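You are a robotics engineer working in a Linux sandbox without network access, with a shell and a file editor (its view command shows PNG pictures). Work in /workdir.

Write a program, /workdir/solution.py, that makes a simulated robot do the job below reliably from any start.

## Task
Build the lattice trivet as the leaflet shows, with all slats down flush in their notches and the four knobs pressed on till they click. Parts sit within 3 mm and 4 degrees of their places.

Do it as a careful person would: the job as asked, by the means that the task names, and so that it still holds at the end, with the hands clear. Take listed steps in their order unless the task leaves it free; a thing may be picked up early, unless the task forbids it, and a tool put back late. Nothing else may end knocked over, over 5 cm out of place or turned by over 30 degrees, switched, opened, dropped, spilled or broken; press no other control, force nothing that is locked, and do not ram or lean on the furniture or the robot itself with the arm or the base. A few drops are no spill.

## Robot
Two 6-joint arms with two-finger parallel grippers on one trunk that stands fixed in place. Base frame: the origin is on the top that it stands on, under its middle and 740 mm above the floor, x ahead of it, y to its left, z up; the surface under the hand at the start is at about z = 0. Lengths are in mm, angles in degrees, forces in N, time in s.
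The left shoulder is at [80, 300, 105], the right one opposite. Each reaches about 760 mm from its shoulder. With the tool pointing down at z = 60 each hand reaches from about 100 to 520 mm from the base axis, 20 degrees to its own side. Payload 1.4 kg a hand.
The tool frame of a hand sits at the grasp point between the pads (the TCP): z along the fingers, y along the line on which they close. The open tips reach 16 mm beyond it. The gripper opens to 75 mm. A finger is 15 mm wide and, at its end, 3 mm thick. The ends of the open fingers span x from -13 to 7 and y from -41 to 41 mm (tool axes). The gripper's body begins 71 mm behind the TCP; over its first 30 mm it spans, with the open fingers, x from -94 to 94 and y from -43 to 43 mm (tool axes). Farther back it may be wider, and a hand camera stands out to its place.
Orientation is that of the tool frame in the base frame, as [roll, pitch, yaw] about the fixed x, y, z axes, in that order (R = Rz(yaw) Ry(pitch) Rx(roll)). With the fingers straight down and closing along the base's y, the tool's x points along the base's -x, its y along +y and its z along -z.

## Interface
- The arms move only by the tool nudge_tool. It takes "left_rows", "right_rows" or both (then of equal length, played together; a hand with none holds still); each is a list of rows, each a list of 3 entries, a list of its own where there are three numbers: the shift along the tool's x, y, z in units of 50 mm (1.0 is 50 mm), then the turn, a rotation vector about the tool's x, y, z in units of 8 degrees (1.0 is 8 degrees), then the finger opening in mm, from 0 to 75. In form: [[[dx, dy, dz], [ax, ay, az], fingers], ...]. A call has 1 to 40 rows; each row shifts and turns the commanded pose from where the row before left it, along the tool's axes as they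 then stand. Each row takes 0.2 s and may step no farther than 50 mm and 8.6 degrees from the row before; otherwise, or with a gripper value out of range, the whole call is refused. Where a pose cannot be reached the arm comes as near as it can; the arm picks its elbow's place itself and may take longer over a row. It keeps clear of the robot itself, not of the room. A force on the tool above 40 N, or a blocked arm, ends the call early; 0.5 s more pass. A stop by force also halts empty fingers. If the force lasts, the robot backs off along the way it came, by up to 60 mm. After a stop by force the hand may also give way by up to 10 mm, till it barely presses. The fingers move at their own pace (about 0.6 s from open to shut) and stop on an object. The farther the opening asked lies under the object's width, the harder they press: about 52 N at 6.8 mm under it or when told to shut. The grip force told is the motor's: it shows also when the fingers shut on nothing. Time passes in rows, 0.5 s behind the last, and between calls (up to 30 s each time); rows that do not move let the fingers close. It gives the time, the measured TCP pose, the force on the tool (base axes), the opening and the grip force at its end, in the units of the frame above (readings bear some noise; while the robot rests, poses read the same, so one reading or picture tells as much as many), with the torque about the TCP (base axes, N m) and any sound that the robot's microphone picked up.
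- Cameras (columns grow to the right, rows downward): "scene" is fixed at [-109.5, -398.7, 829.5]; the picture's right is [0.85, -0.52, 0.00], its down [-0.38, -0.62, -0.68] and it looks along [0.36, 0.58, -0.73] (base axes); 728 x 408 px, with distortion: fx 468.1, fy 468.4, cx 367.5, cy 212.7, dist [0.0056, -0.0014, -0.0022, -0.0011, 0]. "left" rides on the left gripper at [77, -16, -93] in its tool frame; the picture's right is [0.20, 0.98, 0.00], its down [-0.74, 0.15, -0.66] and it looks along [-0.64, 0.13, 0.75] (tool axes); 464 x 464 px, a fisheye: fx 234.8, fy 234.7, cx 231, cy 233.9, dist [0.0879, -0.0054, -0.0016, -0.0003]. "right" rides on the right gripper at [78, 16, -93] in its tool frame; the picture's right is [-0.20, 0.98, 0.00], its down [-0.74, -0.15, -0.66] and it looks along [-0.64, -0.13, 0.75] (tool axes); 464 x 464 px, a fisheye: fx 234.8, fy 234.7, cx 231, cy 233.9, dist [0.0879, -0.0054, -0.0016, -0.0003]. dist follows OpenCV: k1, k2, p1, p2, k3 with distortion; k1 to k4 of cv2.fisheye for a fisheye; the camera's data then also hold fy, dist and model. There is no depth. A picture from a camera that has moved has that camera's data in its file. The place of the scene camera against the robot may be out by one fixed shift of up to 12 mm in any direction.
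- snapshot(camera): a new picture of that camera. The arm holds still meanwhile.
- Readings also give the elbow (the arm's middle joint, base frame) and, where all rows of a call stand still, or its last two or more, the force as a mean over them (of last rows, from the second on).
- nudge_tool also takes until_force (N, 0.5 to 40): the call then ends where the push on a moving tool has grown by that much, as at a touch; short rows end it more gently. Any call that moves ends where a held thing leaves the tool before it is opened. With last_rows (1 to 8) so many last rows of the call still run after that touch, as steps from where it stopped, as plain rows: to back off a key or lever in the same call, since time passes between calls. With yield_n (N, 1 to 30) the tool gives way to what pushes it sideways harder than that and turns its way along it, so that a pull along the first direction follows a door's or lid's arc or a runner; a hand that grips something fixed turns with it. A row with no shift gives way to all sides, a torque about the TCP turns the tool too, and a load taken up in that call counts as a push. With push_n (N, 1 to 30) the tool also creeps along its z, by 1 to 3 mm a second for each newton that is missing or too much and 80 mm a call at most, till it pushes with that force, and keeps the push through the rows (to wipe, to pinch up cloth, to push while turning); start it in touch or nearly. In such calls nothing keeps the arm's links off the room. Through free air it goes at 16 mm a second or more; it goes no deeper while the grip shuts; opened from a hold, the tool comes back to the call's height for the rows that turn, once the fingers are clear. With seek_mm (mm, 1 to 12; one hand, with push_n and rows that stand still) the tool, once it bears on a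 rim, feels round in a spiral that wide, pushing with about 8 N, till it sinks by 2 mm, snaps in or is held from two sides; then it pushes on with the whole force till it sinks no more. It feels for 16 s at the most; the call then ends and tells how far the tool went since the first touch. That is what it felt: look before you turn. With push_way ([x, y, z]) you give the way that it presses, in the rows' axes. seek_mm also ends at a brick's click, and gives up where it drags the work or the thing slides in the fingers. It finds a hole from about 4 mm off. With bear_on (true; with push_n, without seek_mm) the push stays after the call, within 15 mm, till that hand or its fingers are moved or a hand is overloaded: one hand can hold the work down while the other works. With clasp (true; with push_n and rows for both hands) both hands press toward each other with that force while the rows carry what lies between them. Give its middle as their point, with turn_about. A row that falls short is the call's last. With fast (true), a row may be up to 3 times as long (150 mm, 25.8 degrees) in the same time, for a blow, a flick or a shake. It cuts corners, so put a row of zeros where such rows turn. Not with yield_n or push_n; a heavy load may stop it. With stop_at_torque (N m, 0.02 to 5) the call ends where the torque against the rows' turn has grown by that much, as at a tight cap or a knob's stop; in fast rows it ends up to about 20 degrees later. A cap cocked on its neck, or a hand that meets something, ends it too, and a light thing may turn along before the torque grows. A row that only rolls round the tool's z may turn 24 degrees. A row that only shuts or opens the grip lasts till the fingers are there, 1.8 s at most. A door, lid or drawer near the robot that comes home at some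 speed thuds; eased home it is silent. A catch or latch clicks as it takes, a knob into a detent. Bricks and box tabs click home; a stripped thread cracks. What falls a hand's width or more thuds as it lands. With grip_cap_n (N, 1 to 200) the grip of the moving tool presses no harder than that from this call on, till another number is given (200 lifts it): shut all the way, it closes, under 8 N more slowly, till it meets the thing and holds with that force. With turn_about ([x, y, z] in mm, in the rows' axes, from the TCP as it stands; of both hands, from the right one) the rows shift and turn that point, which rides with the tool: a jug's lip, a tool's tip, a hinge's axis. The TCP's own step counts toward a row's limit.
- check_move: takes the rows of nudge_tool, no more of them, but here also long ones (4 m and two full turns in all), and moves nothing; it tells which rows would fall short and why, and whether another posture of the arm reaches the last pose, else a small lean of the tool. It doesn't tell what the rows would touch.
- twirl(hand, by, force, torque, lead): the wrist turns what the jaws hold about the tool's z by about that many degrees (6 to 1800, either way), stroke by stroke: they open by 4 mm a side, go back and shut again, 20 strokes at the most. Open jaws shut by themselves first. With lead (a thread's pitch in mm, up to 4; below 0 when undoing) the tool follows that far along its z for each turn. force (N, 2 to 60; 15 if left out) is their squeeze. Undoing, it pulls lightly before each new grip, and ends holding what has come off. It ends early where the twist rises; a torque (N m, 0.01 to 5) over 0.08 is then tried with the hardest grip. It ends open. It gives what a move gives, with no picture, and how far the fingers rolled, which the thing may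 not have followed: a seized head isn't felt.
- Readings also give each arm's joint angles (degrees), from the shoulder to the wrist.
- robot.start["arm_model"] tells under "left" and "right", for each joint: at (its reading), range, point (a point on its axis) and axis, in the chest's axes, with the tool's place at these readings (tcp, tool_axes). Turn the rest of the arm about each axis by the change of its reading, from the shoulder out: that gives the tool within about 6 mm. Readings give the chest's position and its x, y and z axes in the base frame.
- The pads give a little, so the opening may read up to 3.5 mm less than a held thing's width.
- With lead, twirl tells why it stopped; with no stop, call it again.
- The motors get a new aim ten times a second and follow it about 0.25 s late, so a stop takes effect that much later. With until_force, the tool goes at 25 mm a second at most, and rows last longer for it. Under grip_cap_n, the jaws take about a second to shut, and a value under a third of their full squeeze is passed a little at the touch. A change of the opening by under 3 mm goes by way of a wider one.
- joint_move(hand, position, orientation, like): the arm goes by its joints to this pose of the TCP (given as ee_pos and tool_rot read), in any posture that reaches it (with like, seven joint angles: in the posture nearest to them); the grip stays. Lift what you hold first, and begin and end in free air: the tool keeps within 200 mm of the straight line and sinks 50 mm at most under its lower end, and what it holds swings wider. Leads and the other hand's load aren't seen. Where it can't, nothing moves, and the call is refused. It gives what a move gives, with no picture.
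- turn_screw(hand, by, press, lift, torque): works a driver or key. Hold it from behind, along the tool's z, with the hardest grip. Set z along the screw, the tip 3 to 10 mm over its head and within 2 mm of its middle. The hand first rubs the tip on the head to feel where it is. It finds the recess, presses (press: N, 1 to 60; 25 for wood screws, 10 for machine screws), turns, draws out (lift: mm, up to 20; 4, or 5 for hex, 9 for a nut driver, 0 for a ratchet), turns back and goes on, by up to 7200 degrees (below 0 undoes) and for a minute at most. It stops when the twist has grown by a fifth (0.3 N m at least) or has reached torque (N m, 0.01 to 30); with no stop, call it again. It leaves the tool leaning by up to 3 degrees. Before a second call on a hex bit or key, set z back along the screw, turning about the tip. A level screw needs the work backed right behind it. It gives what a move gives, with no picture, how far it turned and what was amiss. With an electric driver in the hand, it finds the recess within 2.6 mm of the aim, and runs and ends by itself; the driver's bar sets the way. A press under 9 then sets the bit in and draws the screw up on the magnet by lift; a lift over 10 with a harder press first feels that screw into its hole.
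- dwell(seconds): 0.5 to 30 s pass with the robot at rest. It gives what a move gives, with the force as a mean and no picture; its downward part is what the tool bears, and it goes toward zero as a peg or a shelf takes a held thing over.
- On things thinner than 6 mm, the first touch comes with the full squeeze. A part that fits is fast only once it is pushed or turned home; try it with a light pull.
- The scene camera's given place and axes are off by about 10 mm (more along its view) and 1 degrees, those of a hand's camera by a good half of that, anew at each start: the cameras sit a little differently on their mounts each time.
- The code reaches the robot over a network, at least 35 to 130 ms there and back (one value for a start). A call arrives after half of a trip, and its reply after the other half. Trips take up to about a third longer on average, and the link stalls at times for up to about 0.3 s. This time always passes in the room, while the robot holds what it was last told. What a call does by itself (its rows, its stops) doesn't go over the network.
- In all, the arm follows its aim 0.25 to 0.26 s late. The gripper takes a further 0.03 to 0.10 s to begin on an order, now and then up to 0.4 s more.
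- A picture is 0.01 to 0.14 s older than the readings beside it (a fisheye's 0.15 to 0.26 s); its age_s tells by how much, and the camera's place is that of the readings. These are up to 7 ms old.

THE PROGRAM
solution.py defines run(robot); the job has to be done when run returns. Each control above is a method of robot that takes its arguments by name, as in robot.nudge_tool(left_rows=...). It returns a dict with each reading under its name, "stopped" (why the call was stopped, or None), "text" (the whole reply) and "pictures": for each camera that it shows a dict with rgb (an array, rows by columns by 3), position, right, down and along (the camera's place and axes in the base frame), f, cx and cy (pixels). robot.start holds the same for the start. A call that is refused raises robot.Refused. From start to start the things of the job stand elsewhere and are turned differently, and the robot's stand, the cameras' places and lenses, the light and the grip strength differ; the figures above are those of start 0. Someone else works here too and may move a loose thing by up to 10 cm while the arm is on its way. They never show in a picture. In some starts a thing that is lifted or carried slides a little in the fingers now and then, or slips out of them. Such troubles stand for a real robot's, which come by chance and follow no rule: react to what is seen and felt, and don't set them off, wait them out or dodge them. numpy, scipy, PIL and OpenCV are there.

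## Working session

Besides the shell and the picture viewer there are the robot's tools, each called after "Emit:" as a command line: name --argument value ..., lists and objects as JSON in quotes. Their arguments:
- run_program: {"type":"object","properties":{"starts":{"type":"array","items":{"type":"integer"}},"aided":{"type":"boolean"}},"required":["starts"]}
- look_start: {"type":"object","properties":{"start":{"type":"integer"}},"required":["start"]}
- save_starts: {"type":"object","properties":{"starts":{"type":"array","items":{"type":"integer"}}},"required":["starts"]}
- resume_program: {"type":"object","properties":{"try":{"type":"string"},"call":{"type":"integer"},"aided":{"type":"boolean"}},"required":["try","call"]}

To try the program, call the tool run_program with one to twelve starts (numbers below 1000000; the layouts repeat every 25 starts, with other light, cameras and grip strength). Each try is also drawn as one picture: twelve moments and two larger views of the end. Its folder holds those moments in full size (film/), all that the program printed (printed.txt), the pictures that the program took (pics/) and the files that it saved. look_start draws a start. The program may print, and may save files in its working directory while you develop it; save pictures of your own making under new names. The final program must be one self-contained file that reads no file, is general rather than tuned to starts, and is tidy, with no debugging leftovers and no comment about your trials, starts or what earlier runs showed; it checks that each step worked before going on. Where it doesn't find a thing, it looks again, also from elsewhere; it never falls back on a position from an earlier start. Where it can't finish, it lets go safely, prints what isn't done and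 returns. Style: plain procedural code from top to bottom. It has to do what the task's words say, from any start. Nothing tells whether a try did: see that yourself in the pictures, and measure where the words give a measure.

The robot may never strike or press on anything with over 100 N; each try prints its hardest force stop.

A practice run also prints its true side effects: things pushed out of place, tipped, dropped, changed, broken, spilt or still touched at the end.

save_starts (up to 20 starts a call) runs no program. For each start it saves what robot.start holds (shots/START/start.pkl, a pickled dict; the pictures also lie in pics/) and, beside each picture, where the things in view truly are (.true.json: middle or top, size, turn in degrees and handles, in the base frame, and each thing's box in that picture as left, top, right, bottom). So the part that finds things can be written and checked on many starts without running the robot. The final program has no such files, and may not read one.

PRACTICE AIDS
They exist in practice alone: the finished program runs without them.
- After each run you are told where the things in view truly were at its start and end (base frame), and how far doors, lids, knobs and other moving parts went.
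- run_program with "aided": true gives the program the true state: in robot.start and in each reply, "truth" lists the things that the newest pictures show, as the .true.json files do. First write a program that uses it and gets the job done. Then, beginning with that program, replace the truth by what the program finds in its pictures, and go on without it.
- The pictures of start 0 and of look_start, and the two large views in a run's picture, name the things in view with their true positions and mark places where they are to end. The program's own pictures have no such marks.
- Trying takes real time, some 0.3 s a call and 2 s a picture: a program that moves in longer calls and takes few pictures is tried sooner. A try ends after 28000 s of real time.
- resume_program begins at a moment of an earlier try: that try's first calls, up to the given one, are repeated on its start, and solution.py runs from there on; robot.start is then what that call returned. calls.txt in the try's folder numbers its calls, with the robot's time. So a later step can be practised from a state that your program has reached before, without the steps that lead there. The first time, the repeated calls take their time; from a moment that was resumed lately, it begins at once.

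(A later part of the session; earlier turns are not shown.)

```bash
cd /workdir; wc -l dev/p*.py; cat dev/p5_find.py
```

```text
   85 dev/p1_geom.py
  138 dev/p2_arm.py
  276 dev/p3_see.py
  108 dev/p4_move.py
  310 dev/p5_find.py
  300 dev/p6_plan.py
  453 dev/p7_steps.py
   96 dev/p8_run.py
   17 dev/plot.py
 1783 total
# ---------------------------------------------------------------- finding things

CELL, WORK_RADIUS = 2.5, 540
MAP = np.stack(np.meshgrid(np.arange(-100, 830, CELL), np.arange(-400, 800, CELL), 0, indexing='ij'), -1)[:, :, 0]
SHEET = pose(turn=[0, LEAFLET_LEAN, 0])
MAST_FOOT = np.array([[-50, -50, 0], [50, 50, 70]])
KNOB_BOX = np.array([[-11, -11, 0], [11, 11, KNOB_HEIGHT]])
LEAFLET_BOX = np.array([[0, -LEAFLET_WIDTH / 2, 0], [120, LEAFLET_WIDTH / 2, LEAFLET_HEIGHT]])


def make_view(picture, arm=None):
    view = dict(picture, pose=given_camera(picture), arm=arm)
    if arm:
        view['opening'], view['read q'] = arm['width'], arm['read q']
    develop(view)
    return view


def develop(view):
    """Works out what depends on the calibration."""
    arm = view['arm']
    view['open'] = open_pixels(view, arm['camera'], view['opening']) if arm else open_pixels(view)
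    view['classes'], view['bright'] = colour_classes(view)
    if arm:
        view['pose'] = camera_pose(view, arm['errors'])


def camera_pose(view, errors):
    arm = view['arm']
    return tool_pose(arm, view['read q'] + joint_errors(arm, view['read q'], errors)) @ arm['camera']


def pixels_of(view, points):
    return project(view, apply(inv(view['pose']), points))


def find_leaflet(views):
    """The pose of the middle of the leaflet's lower edge, x pointing behind it: white inside its rim, not outside."""
    def rim(inset):
        half, top = LEAFLET_WIDTH / 2 - inset, LEAFLET_HEIGHT - inset
        return np.vstack([grid([0], np.linspace(-half, half, 9), [inset, top]),
                          grid([0], [-half, half], np.linspace(inset, top, 6)[1:-1])])

    def score(places, margin):
        points = apply(SHEET, np.vstack([rim(margin), rim(-margin)]))
        sunk = points[:, 2] < 0
        points[sunk] = points[sunk] * [0, 1, 0] - [margin, 0, 0]
        points = apply(pose(places * [1, 1, 0], places * [0, 0, 1]), points)
        total = 0
        for view, white in zip(views, whites):
            inner, outer = np.split(look_up(blurred(white, margin / 8), pixels_of(view, points)), 2, 1)
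            total = total + (inner - outer).sum(1)
        return total

    whites = [view['classes'][..., CHANNEL['knob']] * np.clip(view['bright'] * 4 + 1.2, 0, 1) for view in views]
    places = grid(np.arange(200, 760, 24), np.arange(-400, 700, 30), np.arange(-84, 85, 7))
    places = places[np.argsort(-score(places, 22))[:12]]
    places = (places[:, None] + grid(*[np.arange(-12, 13, 6)] * 2, np.arange(-4, 5, 2))).reshape(-1, 3)
    places = places[np.argmax(score(places, 10))] + grid(*[np.arange(-8, 9, 2)] * 2, np.arange(-3, 3.1, .75))
    return level(*places[np.argmax(score(places, 6))])


def add_to_map(cell, view, fresh=True):
    """Lays a view onto the map, which holds the colour classes as seen from above.

    A thing stands where its colour shows both low and high over the table. Steep views count most, and a fresh one
    outweighs the older ones.
    """
    eye = view['pose'][:3, 3]
    weight = np.clip((eye[2] - SLAT_HEIGHT / 2) / norm(eye - MAP, axis=-1), 0, 1) ** 4
    seen = weight > 2e-3
    points, to_sheet = MAP[seen], inv(cell['leaflet'] @ SHEET)
    pixels = pixels_of(view, points + [[[0, 0, 6]], [[0, 0, 14]]])
    screens = [MAST_FOOT] + [BASE_PLATE + cell[name]['point'][0] * [1, 1, 0] for name in ('left', 'right')]
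    screens += [KNOB_BOX + (cell['frame'] @ place)[:3, 3] for kind, place in cell['built'] if kind == 'knob']
    clear = look_up(view['open'], pixels).min(0) > .99
    clear[clear] = ~(hidden(points[clear], eye, np.array(screens) + [[-6], [6]]) | hidden(
        apply(to_sheet, points[clear]), (to_sheet @ view['pose'])[:3, 3], LEAFLET_BOX[None] + [[-6], [6]]))
    seen[seen], pixels = clear, pixels[:, clear]
    both = look_up(view['classes'], pixels)
    both[..., CHANNEL['knob']] *= np.clip(look_up(view['bright'], pixels) * 2 + 2.4, 0, 1)
    classes = both.min(0)
    classes[:, CHANNEL['table']] = both[..., CHANNEL['table']].max(0)
    new, old = weight[seen][:, None], cell['weight'][seen]
    if fresh:
        old = np.minimum(old, np.maximum(.03, .4 - 2 * new))
    cell['map'][seen] = (old * cell['map'][seen] + new * classes) / (old + new)
    cell['weight'][seen] = old + new


def redraw_map(cell, views, keep):
    """Lays views onto the map; what it showed before keeps no more than this weight."""
    cell['weight'] = np.minimum(cell['weight'], keep)
    for view in views:
        add_to_map(cell, view, False)


def footprint(T, half_length, half_width):
    """The cells of the map inside a rectangle."""
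    local = apply(inv(level(*T[:2, 3], yaw_of(T))), MAP)
    return (abs(local[..., 0]) < half_length) & (abs(local[..., 1]) < half_width)


def paint(cell, kind, T, there):
    """Notes on the map that a part has been put at pose T, or taken from there."""
    half = LENGTH[kind] / 2
    cell['map'][footprint(T, half + 6, 17 if kind == 'knob' else 14)] = np.eye(len(COLOURS))[CHANNEL['table']]
    if there:
        cells = footprint(T, half, half if kind == 'knob' else SLAT_WIDTH / 2)
        cell['map'][cells], cell['weight'][cells] = np.eye(len(COLOURS))[CHANNEL[kind]], .4


def best_matches(plane, template, size, yaws):
    """For each cell of a map, the best match of template(along, across) and its yaw."""
    offsets = np.arange(-(size // CELL), size // CELL + 1) * CELL
    x, y = np.meshgrid(offsets, offsets, indexing='ij')
    best, best_yaw = np.full(plane.shape, -1.), np.zeros(plane.shape)
    for yaw in yaws:
        c, s = np.cos(np.radians(yaw)), np.sin(np.radians(yaw))
        kernel = template(abs(c * x + s * y), abs(c * y - s * x))
        match = cv2.filter2D(plane, -1, kernel / kernel.clip(0).sum(), borderType=cv2.BORDER_REPLICATE)
        best_yaw[match > best] = yaw
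        best = np.maximum(best, match)
    return best, best_yaw


def find_frame(cell, turn=88, shift=2000):
    """Where the map shows the frame, which has turned and shifted by no more than this since it was seen last."""
    def rails(along, across):
        outward = np.maximum(along - END_RAIL, across - SIDE_RAIL)
        return 1.5 * (abs(outward) < 10) - .5 * (abs(outward) < 28)

    before = cell['frame']
    match, yaws = best_matches(cell['map'][..., CHANNEL['frame']], rails, 190, yaw_of(before) + np.arange(-turn, turn + 1, 4))
    best = np.unravel_index(np.argmax(match * footprint(before, shift, shift)), match.shape)
    return level(*MAP[best][:2], yaws[best])


def table_top(cell):
    """The cells of the map that lie well within the table's edges."""
    _, labels, stats, _ = cv2.connectedComponentsWithStats((cell['map'][..., CHANNEL['table']] > .7).astype(np.uint8))
    bare = (labels > 0) & (stats[labels, cv2.CC_STAT_AREA] > 1500)
    top = np.zeros(bare.shape, np.uint8)
    if bare.any():
        cv2.fillConvexPoly(top, cv2.convexHull(cv2.findNonZero(bare.astype(np.uint8))), 1)
    return cv2.erode(top, np.ones((13, 13))) > 0


def in_work_area(cell, points, margin=0):
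    return (norm(points - cell['frame'][:3, 3], axis=-1) < WORK_RADIUS - margin) & (points[..., 0] > margin)


def overlap(kind, A, B):
    """Whether two poses are too close together to be those of two parts."""
    a, b = apply(np.array([A, B]), grid(np.linspace(-.5, .5, 20) * LENGTH[kind], [0], [0]))[..., :2]
    return np.mean(norm(a[:, None] - b, axis=2).min(1) < 14) >= .25


def find_parts(cell, kind):
    """The loose parts of a kind that the map shows, the plainest first. One that was listed before may show faintly."""
    half = LENGTH[kind] / 2

    def slat(along, across):
        return 1.5 * (along < half) * (across < 6) - .5 * (along < half + 15) * (across < 16)

    def knob(along, across):
        return 1.15 * (np.hypot(along, across) < 9) - .15 * (np.hypot(along, across) < 30)

    plane = cell['map'][..., CHANNEL[kind]] - .3 * cell['map'][..., CHANNEL['table']]
    if kind == 'long':
        plane = plane + .5 * cell['map'][..., CHANNEL['frame']]
    plane[footprint(cell['frame'], FRAME_LENGTH / 2 + 3, FRAME_WIDTH / 2 + 3) | ~table_top(cell)] = -.3
    left, top, width, height = cv2.boundingRect((blurred(plane, 1) > .25).astype(np.uint8))
    window = np.s_[max(top - 8, 0):top + height + 8, max(left - 8, 0):left + width + 8]
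    match, yaws = np.zeros((2,) + plane.shape)
    search_for = (knob, 30, [0]) if kind == 'knob' else (slat, half + 20, np.arange(0, 180, 2.5))
    match[window], yaws[window] = best_matches(plane[window], *search_for)
    match[blurred(cell['map'][..., CHANNEL['table']], 35 / CELL) < .2] = 0
    match[~in_work_area(cell, MAP)] = 0
    for part in cell['parts']:
        near = footprint(part['pose'], 20, 8) & (part['kind'] == kind)
        match[near] = np.maximum(match[near], .35 + match[near] / 4)
    for dud in cell['duds']:
        match[footprint(dud, 25, 15)] = 0
    parts = []
    while match.max() > .4 and len(parts) < COUNT[kind] + 2:
        best = np.unravel_index(np.argmax(match), match.shape)
        T = level(*MAP[best][:2], yaws[best])
        if not any(overlap(kind, T, part['pose']) for part in parts):
            parts.append({'kind': kind, 'pose': T, 'roll': 0, 'match': match[best]})
        match[footprint(T, half * .6 + 14, 16)] = 0
    return parts


def list_parts(cell):
    """Notes the loose parts that are left, of each kind no more than there can be."""
    left = {kind: count - sum(built == kind for built, _ in cell['built']) for kind, count in COUNT.items()}
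    cell['parts'] = [part for kind in left if left[kind] for part in find_parts(cell, kind)[:left[kind]]]


def fit_colour(view, kind, T, spread, pivot):
    """Moves a pose in the camera's axes, along and about the pivot's axes, until the thing covers its colour."""
    eye = inv(T)[:3, 3]
    if kind == 'knob':
        rim = knob_outline(eye)[0] - KNOB_MIDDLE
        inside, outside = KNOB_MIDDLE + np.vstack([rim * .92, rim * .6]), KNOB_MIDDLE + np.vstack([rim * 1.08, rim * 1.3])
    else:
        boxes = (FRAME if kind == 'frame' else SHAPES[kind])['boxes']
        far, top = boxes[:, 1].max(0), boxes[:, 1, 2].max() - .5
        step = (4, 4) if kind == 'frame' else (2, 1.5)
        points = grid(*[np.arange(-far[i] - 14.3, far[i] + 15, step[i]) for i in (0, 1)], [top])
        covered = hidden(eye + (points - eye) * eye[2] / (eye[2] - top), eye, boxes)
        inside = points[((points[:, None] > boxes[:, 0]) & (points[:, None] < boxes[:, 1])).all(2).any(1)]
        outside = points[~covered & ((abs(points[:, :2]) > far[:2] - RAIL_WIDTH - 15).any(1))]
    points, weights = apply(inv(pivot) @ T, np.vstack([inside, outside])), np.r_[[1] * len(inside), [-.5] * len(outside)]
    colour = 2 * view['classes'][..., CHANNEL[kind]] - view['open']
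    planes = [blurred(colour, sigma) for sigma in (4, 2.5, 1.2)]
    some = np.random.default_rng(0).permutation(len(points))[:400]

    def score(draws, progress):
        moved = apply(pivot @ pose(draws[:, :3], draws[:, 3:]), points[some])
        return look_up(planes[int(progress * 3)], project(view, moved)) @ weights[some]
    change = search(score, spread, count=35 * np.count_nonzero(spread))
    return pivot @ pose(change[:3], change[3:]) @ inv(pivot) @ T


def fit_ends(view, kind, T):
    """Shifts a slat's pose in the camera's axes along the slat, until it ends where the bare table begins."""
    half, eye, middle = LENGTH[kind] / 2, inv(T)[:3, 3], SLAT_HEIGHT / 2
    x, shifts = np.arange(-2 * half - 20, 2 * half + 20), np.arange(-half, half + 1)
    pixels = project(view, apply(T, grid(x, [-3, 0, 3], [middle]))).reshape(-1, 3, 2)
    classes, shown = look_up(view['classes'], pixels), look_up(view['open'], pixels).min(1)
    own, bare = classes[..., CHANNEL[kind]].max(1), classes[..., CHANNEL['table']].min(1)
    corners = grid([-half, half], [0, SLAT_HEIGHT])
    ends = eye[0] + (shifts[:, None] + corners[:, 0] - eye[0]) * (eye[2] - middle) / (eye[2] - corners[:, 1])
    covered = (x > ends.min(1, keepdims=True)) & (x < ends.max(1, keepdims=True))
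    score = covered @ (shown * (.15 + .85 * own - 4 * bare)) - .1 * abs(shifts)
    return T @ pose([shifts[np.argmax(score)], 0, 0])


def colour_share(view, kind, T):
    """Which share of a thing's top shows its colour, and which share of that top is in the picture."""
    if kind == 'knob':
        points = (knob_outline(inv(T)[:3, 3])[0] + KNOB_MIDDLE) / 2
    else:
        boxes = (FRAME if kind == 'frame' else SHAPES[kind])['boxes']
        tops = boxes[boxes[:, 1, 2] == boxes[:, 1, 2].max()]
        points = np.vstack([low + (high - low) * grid(np.linspace(.15, .85, max(3, int(high[0] - low[0]) // 6)), [.3, .7], [1])
                            for low, high in tops])
    pixels = project(view, apply(T, points))
    seen = look_up(view['open'], pixels)
    return look_up(view['classes'][..., CHANNEL[kind]], pixels).sum() / (seen.sum() + 1e-6), seen.mean()


def measure(view, kind, T, doubt, rolls):
    """A loose part as a picture shows it, or None if it isn't near T, which may be off by about doubt.

    Of the rolls by which a slat may have fallen over, the one holds whose outline fits best.
    Seen from above, a knob merges with its shadow, so that its size tells nothing: then it keeps the height of T.
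    """
    def merit(roll):
        _, hits, share = fits[roll]
        return hits * (1.3 - .3 / max(share, .01)) - 10 * (roll != 0)

    T = inv(view['pose']) @ T
    if kind == 'knob':
        eye = inv(T)[:3, 3] - KNOB_MIDDLE
        spread = [10, 10, 4] if eye[2] < .68 * norm(eye) else [3, 3, .01]
        T = fit_colour(view, kind, T, [doubt, doubt, 0, 0, 0, 0], T)
        fits = {0: fit_outline(view, knob_outline, T, spread + [.001] * 3)}
    else:
        T = fit_ends(view, kind, fit_colour(view, kind, T, [0, doubt * .7, 0, 0, 0, doubt / 3], T))
        changes = grid(np.arange(-14, 15), np.arange(-3, 4), [-3, 0, 3], [0], [0], [0])
        fits = {roll: locate(view, part_outline(kind, roll), T, changes, [3, 3, 2, .5, .5, 1]) for roll in rolls}
    roll = max(fits, key=merit)
    T, hits, share = fits[roll]
    colour, seen = colour_share(view, kind, T)
    good = hits > 12 and share > .35 and colour > np.clip(1 - share, .25, .4) and seen > .15
    return {'kind': kind, 'pose': view['pose'] @ T, 'roll': roll} if good else None


def trivet_shape(cell):
    return joined([FRAME] + [placed(SHAPES[kind], place) for kind, place in cell['built'] if kind != 'knob'])


def calibrate(cell, arm, views, frame, doubt):
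    """Fits the arm's joint errors to views of the frame, whose pose is known within doubt, and gives a better pose."""
    seen, outline = [], outline_of(trivet_shape(cell), spacing=3)
    for view in views:
        T = inv(view['pose']) @ frame
        if look_up(view['open'], project(view, apply(T, FRAME['edges'][:, 0]))).mean() > .4:
            T = fit_colour(view, 'frame', T, [8, 8, 8, 3, 3, 3], np.eye(4))
            T, hits, share = fit_outline(view, outline, T, [9, 9, 9, 3, 3, 3])
            if share > .45 and hits > 200:
                seen.append((view, T))
    if len(seen) < (2 if doubt > 10 and not arm['known'] else 1):
        raise Lost('the %s camera does not show the frame' % arm['name'])
    spread = np.array([1, 2, 2, 2, 2, 2, 1.5, 1.5, 1.5]) / (4 if arm['known'] else 1)

    def misses(x):
        place = frame @ level(*x[9:])
        gaps = [gap(camera_pose(view, x[:9]), place @ inv(T)) * [1, 1, 1, 3, 3, 3] for view, T in seen]
        return np.concatenate([*gaps, (x[:9] - arm['errors']) / spread, x[9:] / doubt])
    best = least_squares(misses, np.r_[arm['errors'], 0, 0, 0], loss='soft_l1', f_scale=2)
    angles = motor_angles(arm, arm['goal'])
    arm['errors'] = best.x[:9]
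    arm['goal'] = angles + joint_errors(arm, angles)
    for view in views:
        view['pose'] = camera_pose(view, arm['errors'])
    return frame @ level(*best.x[9:])
```

```bash
cd /workdir; cat dev/p7_steps.py
```

```text
# ---------------------------------------------------------------- looking round

# the hand's azimuth, distance from the arm's axis and roll for each picture
TOURS = {'left': [(100, 285, 0), (70, 285, 0), (50, 260, -80), (40, 285, 0), (10, 285, 0),
                  (-20, 285, 0), (-30, 260, 80), (-45, 285, 0), (-70, 285, 0)],
         'right': [(10, 285, 0), (33, 285, 0), (50, 260, -20), (62, 260, 45), (63, 430, 10), (58, 430, -25)]}


def snapshot(arm):
    reply = arm['robot'].snapshot(camera=arm['name'])
    listen(arm, reply)
    return make_view(reply['pictures'][arm['name']], arm)


def without_load(view):
    """The view with the held part blanked out."""
    load, mask = view['arm']['load'], view['open'].copy()
    if load:
        half = LENGTH[load['kind']] / 2 + 2
        side = max(SLAT_WIDTH / 2, (half - 2) * (load['kind'] == 'knob')) + 1
        corners = grid(np.linspace(-half, half, 26), [-side, side], [-1, SLAT_HEIGHT + 2])
        pixels = project(view, apply(inv(view['arm']['camera']) @ load['pose'], corners)).round().astype(np.int32)
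        for first in range(0, len(pixels) - 4, 4):
            cv2.fillConvexPoly(mask, cv2.convexHull(pixels[first:first + 8]), 0)
    return dict(view, open=mask, classes=view['classes'] * mask[..., None])


def look(cell, arm):
    """A new picture from a hand, which also brings the map and the list of parts up to date."""
    view = snapshot(arm)
    add_to_map(cell, without_load(view))
    list_parts(cell)
    return view


def fold(cell, arm):
    if abs(arm['goal'] - FOLDED).max() > 8:
        travel(cell, arm, tool_pose(arm, FOLDED))


def tour(cell, arm):
    """Pictures from all round an arm's base, each time from other places."""
    fold(cell, other_arm(cell, arm))
    change = [(0, 0, 0), (-14, 75, 0), (7, -40, 0)][arm['tours'] % 3]
    arm['tours'] += 1
    arm['opening'], views = 75, []
    for azimuth, radius, roll in np.add(TOURS[arm['name']], change):
        T = polar_pose(arm, azimuth, radius, 150, roll, np.interp(radius, [285, 335], [0, 14]))
        q, spare = solve(arm, T)
        if spare > 0 and clearance(arm, q, 75, tall_boxes(cell, arm)).min() > 18:
            with suppress(Trouble):
                travel(cell, arm, T)
                views.append(snapshot(arm))
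    return views


def survey(cell, arm):
    """Maps what is round an arm and learns how its joints err; the first time also where its camera sits."""
    views, leading = tour(cell, arm), arm is cell['left']
    if len(views) < 3:
        raise Lost('the %s hand cannot look round' % arm['name'])
    if not arm['known']:
        camera, share = camera_on_hand(arm, views)
        if share < .6:
            raise Lost('the %s camera does not show its fingers' % arm['name'])
        arm['camera'] = camera
        for view in views:
            develop(view)
    if leading:
        redraw_map(cell, views, .001)
        cell['frame'] = calibrate(cell, arm, views, find_frame(cell), 20)
        cell['leaflet'] = find_leaflet(views)
    else:
        calibrate(cell, arm, views, cell['frame'], 6)
    redraw_map(cell, views, .001 if leading else .03)
    arm['known'], cell['duds'] = True, []
    list_parts(cell)


def frame_near(cell, view, guess):
    """The frame's pose as a view shows it, which is also noted; None if it is not near the guess."""
    changes = grid(*[np.arange(-9, 10, 1.5)] * 2, [-2, 2], [0], [0], np.arange(-3, 4))
    T, hits, share = locate(view, outline_of(trivet_shape(cell), spacing=3), inv(view['pose']) @ guess, changes, [4, 4, 3, 1, 1, 2])
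    if hits < 100 or share < .45:
        return None
    T = view['pose'] @ T
    cell['frame'] = level(*T[:2, 3], yaw_of(T))
    return T


def see_frame(cell, view):
    """The frame's pose as a view shows it, even if it has been moved."""
    view = without_load(view)
    T = frame_near(cell, view, cell['frame'])
    if T is None:
        sketch = dict(cell, map=0 * cell['map'], weight=0 * cell['weight'])
        add_to_map(sketch, view)
        T = frame_near(cell, view, find_frame(sketch, 40, 120))
    if T is None:
        raise Lost('the frame is not where it was')
    return T


def see_load(view):
    """The held part's pose; also notes how it sits in the fingers, in which it may have slid.

    How high a knob sits does not show: that is found by touch.
    """
    arm = view['arm']
    load = arm['load']
    if load['kind'] == 'knob':
        slides, spread = grid(np.arange(-12, 12.5, .5), [-.7, 0, .7], [0], [0], [0], [0]), [1.5, .4, .01, .001, .001, .001]
    else:
        pad = pose(apply(inv(load['pose']), [[0, 0, 9]])[0])
        slides = grid(np.arange(-10.5, 11, 1.5), [0], np.arange(-13.5, 7, 1.5), [0], np.arange(-22, 23, 2), [0])
        slides, spread = gap(pad @ pose(slides[:, :3], slides[:, 3:]) @ inv(pad)), [2, .7, 2, .4, 1.5, .6]
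    T = inv(arm['camera']) @ between_pads(load['kind'], load['pose'])
    T, hits, share = locate(view, part_outline(load['kind'], load['roll']), T, slides, spread)
    if hits < 8 or share < .3:
        raise Trouble('the part is not in the fingers as it should be')
    load['pose'] = arm['camera'] @ T
    return view['pose'] @ T


# ---------------------------------------------------------------- taking and putting down

def holding(arm):
    """Whether the fingers are as far apart as their load is thick."""
    load = arm['load']
    if not load:
        return False
    thickness = 2 * KNOB_AXES[0] if load['kind'] == 'knob' else SLAT_HEIGHT if load['roll'] % 180 else SLAT_WIDTH
    return -4.5 < arm['width'] - thickness < 1.5


def rise(cell, arm):
    """Straight up, till the fingertips or the load are at the carrying height."""
    T = tool_pose(arm, arm['goal'])
    height = CARRY_HEIGHT - (T @ (arm['load']['pose'] if arm['load'] else pose([0, 0, TIP + 4])))[2, 3]
    if height > 5:
        move(arm, [raised(T, min(22, height / 2)), eased(arm, raised(T, height))], 10, slack=30)


def right_load(arm):
    """Looks at a lifted slat and, if it has slid in the fingers, turns the hand so that it hangs level and high again."""
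    T = see_load(snapshot(arm))
    if apply(T, SHAPES[arm['load']['kind']]['edges'])[..., 2].min() < CARRY_HEIGHT - 12:
        move(arm, [over(arm, level(*T[:2, 3], yaw_of(T)), inv(arm['load']['pose']))], 10, slack=30)


def feel_table(arm, T, grip):
    """A knob's pose at the true height of the table, which the open fingertips touch on either side of it."""
    move(arm, [raised(T, 20) @ grip], 10)
    move(arm, [raised(T @ grip, -8 - tips_height(T @ grip))], 4, False)
    return raised(T, tips_height(arm['pose']) - .2 - T[2, 3])


def take(cell, plan):
    """Closes in on the loose part under the hand and lifts it."""
    arm, kind, roll, grip = plan['arm'], plan['part']['kind'], plan['part']['roll'], plan['grip']
    upright = grip[2, 2] < -.9
    T = feel_table(arm, plan['pose'], grip) if kind == 'knob' and upright else raised(plan['pose'], plan['part']['height'])
    move(arm, [raised(T, 26) @ grip])
    part = measure(snapshot(arm), kind, T, 3, {roll, -roll % 360})
    if part is None or norm(gap(part['pose'], plan['pose'])[:2]) > 20:
        raise Trouble('the %s part has gone' % kind)
    pick_up(cell, plan, part)


def pick_up(cell, plan, part):
    arm, kind, grip, T = plan['arm'], part['kind'], plan['grip'], part['pose']
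    move(arm, [raised(T, 22) @ grip, T @ grip], 6)
    for _ in range(2):
        if kind == 'knob' and norm(gap(arm['pose'], T @ grip)[:3] * [.6, .6, 1]) > 1.5:
            run_up(arm, T @ grip)
    before = arm['pose']
    set_fingers(arm, 0)
    arm['load'] = dict(part, pose=between_pads(kind, inv(before) @ T))
    if not holding(arm):
        raise Trouble('the fingers closed to %.1f mm' % arm['width'])
    cell['parts'] = [other for other in cell['parts'] if other is not plan['part']]
    paint(cell, kind, T, False)
    rise(cell, arm)
    if kind != 'knob' and holding(arm):
        with suppress(Trouble):
            right_load(arm)


def let_go(cell, arm):
    arm['load'] = None
    if arm['opening'] == 0:
        set_fingers(arm, np.clip(arm['width'] + 17, GAPE['long'], 75))
    rise(cell, arm)


def put_down(cell, arm, place):
    """Lays the held part on the table, where the left hand can take it well for its place."""
    for _ in range(4):
        T = plan_put_down(cell, arm, arm['load'], place)
        if T is None and arm is cell['right'] and arm['load']['kind'] != 'knob':
            return put_down(cell, hand_over(cell, arm), place)
        if T is None:
            raise Trouble('there is no free spot on the table')
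        grip = inv(arm['load']['pose'])
        if norm(gap(over(arm, T, grip), arm['pose'])[:3]) < 12:
            break
        travel(cell, arm, over(arm, T, grip), T @ grip)
        with suppress(Trouble):
            see_load(look(cell, arm))
    move(arm, [over(arm, T, grip), raised(T, 26) @ grip, raised(T, 10) @ grip], 10)
    move(arm, [raised(T, -4.5) @ grip], 3, False)
    paint(cell, arm['load']['kind'], T, True)
    let_go(cell, arm)
    list_parts(cell)


def hand_over(cell, giver):
    """The other hand takes the held slat from its true top, even if it was picked up lying on its side or its back."""
    taker, load = other_arm(cell, giver), giver['load']
    gives, takes, held = plan_hand_over(cell, giver)
    travel(cell, giver, gives)
    takes = giver['pose'] @ inv(gives) @ takes
    taker['opening'] = 50
    try:
        travel(cell, taker, takes @ DRAWN_BACK, takes)
        move(taker, [takes], 6)
        set_fingers(taker, 0)
        if not holding(dict(taker, load=dict(load, roll=0))):
            raise Trouble('the other hand did not get hold of the slat')
        giver['load'], taker['load'] = None, dict(load, roll=0, pose=held)
    finally:
        empty = taker if giver['load'] else giver
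        set_fingers(empty, 50)
        move(empty, [tool_pose(empty, empty['goal']) @ DRAWN_BACK], slack=30)
        fold(cell, empty)
    return taker


def look_closely(cell, arm, part):
    """Measures a listed part from above and lists it at its true pose, or strikes it off if it is not there."""
    view, kind = look(cell, arm), part['kind']
    if norm(gap(part['pose'], cell['frame'])[:2]) < FRAME_LENGTH:
        frame_near(cell, view, cell['frame'])

    def same(other, T):
        return other['kind'] == kind and overlap(kind, other['pose'], T)

    for guess in [other for other in cell['parts'] if same(other, part['pose'])] + [part]:
        seen = measure(view, kind, guess['pose'], 6, [0, 90, 180, 270] if kind in cell['fallen'] else [0])
        if seen:
            T = seen['pose']
            seen.update({'pose': level(*T[:2, 3], yaw_of(T)), 'height': T[2, 3], 'seen by': arm['name']})
            cell['parts'] = [other for other in cell['parts'] if not same(other, T)] + [seen]
            return
        cell['duds'].append(guess['pose'])
    list_parts(cell)


def fetch(cell, kind, place):
    """Gets a part of this kind into the left hand, held so that it can go to its place."""
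    for _ in range(14):
        plan = plan_fetch(cell, kind, place)
        arm, fallen = plan['arm'], plan['part']['roll'] != 0
        if not cell['right']['known'] and (arm is cell['right'] or fallen):
            survey(cell, cell['right'])
            continue
        fold(cell, other_arm(cell, arm))
        above = over(arm, plan['pose'], plan['grip'])
        way = gap(above, arm['pose'])
        if plan['part'].get('seen by') != arm['name'] or norm(way[:3]) > 30 or norm(way[3:]) > 20:
            arm['opening'] = GAPE[kind]
            travel(cell, arm, above, plan['pose'] @ plan['grip'])
            look_closely(cell, arm, plan['part'])
            continue
        take(cell, plan)
        if plan['final']:
            return
        put_down(cell, hand_over(cell, arm) if fallen else arm, place)
    raise Trouble('no %s part could be taken' % kind)


# ---------------------------------------------------------------- fitting

ALONG_SLACK = {'long': 4, 'pale': 1.5, 'red': 1.5, 'knob': 1}


def see_both(cell, place):
    """The held part's place in the frame, and how far off that the part is, in the place's axes.

    A slat that is sunk into the frame shows badly, so it is taken to sit in the fingers as before.
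    """
    arm = cell['left']
    view = snapshot(arm)
    target = see_frame(cell, view) @ place
    miss = gap(inv(target) @ view['pose'] @ inv(arm['camera']) @ arm['load']['pose'])
    if arm['load']['kind'] == 'knob' or miss[2] > 6:
        miss = gap(inv(target) @ see_load(view))
    return target, miss


def at_ends(kind, miss):
    """How far a part is off its place at the worse of its ends: across and upwards."""
    lever = np.radians(LENGTH[kind] / 2) * (kind != 'knob')
    return abs(miss[1]) + lever * abs(miss[5]), miss[2] + lever * abs(miss[4])


def bring(arm, target, shifts, pace=3):
    """Moves the held part through these shifts from its place, where it may touch."""
    return move(arm, target @ pose(shifts) @ inv(arm['load']['pose']), pace, False)


def offset_from(arm, target):
    """How far the held part is off its place, by the arm's readings."""
    return (inv(target) @ arm['pose'] @ arm['load']['pose'])[:3, 3]


def carry_over(cell, place):
    """Carries the held part to over its place, and gives that place turned as suits the hand."""
    arm = cell['left']
    grip = inv(arm['load']['pose'])
    (cost,), (T,) = holds(cell, arm, arm['load']['kind'], cell['frame'] @ place, grip[None], low_boxes(cell, [], 1, False))
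    if cost == np.inf:
        raise Trouble('the part cannot reach its place as it is held')
    travel(cell, arm, over(arm, T, grip), T @ grip)
    anchor(arm)
    return inv(cell['frame']) @ T


def line_up(cell, place, rim):
    """Holds the part a little over the rim of its place till it is in line with it."""
    arm = cell['left']
    kind = arm['load']['kind']
    for tries in range(10):
        target, miss = see_both(cell, place)
        slack = .7 + .08 * tries
        if rim + 1.5 < miss[2] < rim + 9 and at_ends(kind, miss)[0] < slack and abs(miss[0]) < slack * ALONG_SLACK[kind]:
            return target
        if norm(miss[:2]) > 35:
            raise Trouble('the frame has been moved')
        run_up(arm, target @ pose([0, 0, rim + 5]) @ inv(arm['load']['pose']))
    raise Trouble('the %s part cannot be lined up' % kind)


def slide_into_line(cell, place, target, miss):
    """Slides a long slat along its notches till its ends are even with the frame, so that the short ones will fit."""
    aim, frame = 0, cell['frame']
    for tries in range(8):
        dragged = norm(gap(cell['frame'], frame)[:2]) > 4
        if dragged or abs(miss[0]) < .5 + .05 * tries:
            return
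        aim -= .5 * miss[0] * (tries > 0)
        bring(cell['left'], target, [[aim - 7, 0, 4], [aim, 0, .5]], 2.2)
        target, miss = see_both(cell, place)


def feel_for_notches(arm, target):
    """Slides a short slat that rests on the long ones to and fro, ever farther, till it drops."""
    rest = offset_from(arm, target)[2]
    for along in (-3, 3, -6, 6, -1):
        bring(arm, target, [[along, 0, rest - 10]], 1.5)
        if offset_from(arm, target)[2] < rest - 3.5:
            break
    bring(arm, target, [offset_from(arm, target) * [1, 0, 1] - [0, 0, 1]])


def fit_slat(cell, place):
    """Lowers the held slat into its notches, deep enough to be let go."""
    arm = cell['left']
    kind = arm['load']['kind']
    for _ in range(4):
        target = line_up(cell, place, SLAT_HEIGHT)
        bring(arm, target, [[0, 0, SLAT_HEIGHT - 8]])
        if offset_from(arm, target)[2] < SLAT_HEIGHT - 3.5:
            bring(arm, target, [[0, 0, -3]])
        target, miss = see_both(cell, place)
        if at_ends(kind, miss)[1] < SLAT_HEIGHT - 5:
            if kind == 'long':
                slide_into_line(cell, place, target, miss)
            elif miss[2] > 6:
                feel_for_notches(arm, target)
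            return
        move(arm, [raised(arm['pose'], SLAT_HEIGHT + 9 - 2 * miss[2] + at_ends(kind, miss)[1])], 5, False)
    raise Trouble('the %s slat does not go into its notches' % kind)


def press_knob(cell, place, target):
    """Lowers the held knob and, if it meets its pin well, presses ever harder till it clicks.

    A knob that rests on top of the pin tells how high it sits in the fingers.
    """
    arm = cell['left']
    bring(arm, target, [[0, 0, 0]], 2)
    target, miss = see_both(cell, place)
    if miss[2] < PIN_HEIGHT - 3 or (miss[2] < PIN_HEIGHT + 1.5 and norm(miss[:2]) < 2.3):
        for depth in (10, 20, 32):
            if not arm['clicked']:
                bring(arm, target, [[0, 0, -depth]])
            if offset_from(arm, target)[2] > PIN_HEIGHT - 3:
                break
    if not arm['clicked'] and miss[2] > PIN_HEIGHT - 2:
        arm['load']['pose'] = arm['load']['pose'] @ pose([0, 0, PIN_HEIGHT - miss[2]])


def fit_knob(cell, place):
    """Sets the held knob on its pin. It is fast once it has clicked, or if a light pull does not take it off again."""
    arm = cell['left']
    for _ in range(3):
        target = line_up(cell, place, PIN_HEIGHT)
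        arm['clicked'] = False
        with suppress(Trouble):
            press_knob(cell, place, target)
        with suppress(Trouble):
            bring(arm, target, [[0, 0, offset_from(arm, target)[2] - 1]])
        if arm['clicked']:
            return
        bring(arm, target, [[0, 0, PIN_HEIGHT + 8]])
        if see_both(cell, place)[1][2] < 4:
            bring(arm, target, [[0, 0, 0]])
            return
    raise Trouble('the knob does not go onto its pin')


def see_placed(cell, view, kind, place):
    """The pose of the slat that sits at a place and how far it is off that, or None if none sits there."""
    target = see_frame(cell, view) @ place
    outline = part_outline(kind, cover=placed(trivet_shape(cell), inv(place).round()))
    changes = grid(np.arange(-4, 5), [0], np.arange(0, 15, 2), [0], np.arange(-4, 5), [0])
    T, _, share = locate(view, outline, inv(view['pose']) @ target, changes, [2, .3, 1, .3, .5, .15])
    if share < .4 or colour_share(view, kind, T)[0] < .2:
        return None
    return view['pose'] @ T, gap(inv(target) @ view['pose'] @ T)


def inspect(cell, kind, place):
    """Whether a slat sits right at its place, which shows best from aside. One that sits badly is taken out again."""
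    arm = cell['left']
    grips, costs = final_grips(cell, kind, place)
    plan = best_grip(cell, arm, {'kind': kind, 'pose': cell['frame'] @ place}, grips, costs)
    sides = raised(plan['pose'], 45) @ plan['grip'] @ pose([[0, -45, 0], [0, 70, 0]])
    q, spare = solve(arm, sides)
    room = np.minimum(4 * spare, clearance(arm, q, GAPE[kind], tall_boxes(cell, arm)).min(-1))
    arm['opening'] = GAPE[kind]
    travel(cell, arm, sides[np.argmax(room.clip(None, 20))])
    seen = see_placed(cell, snapshot(arm), kind, place)
    if seen is None:
        return False
    T, miss = seen
    if at_ends(kind, miss)[1] < 2.5 and (kind != 'long' or abs(miss[0]) < 1.1):
        return True
    plan = best_grip(cell, arm, {'kind': kind, 'pose': T}, grips, costs)
    travel(cell, arm, over(arm, plan['pose'], plan['grip']))
    pick_up(cell, plan, {'kind': kind, 'pose': plan['pose'], 'roll': 0})
    return False
```

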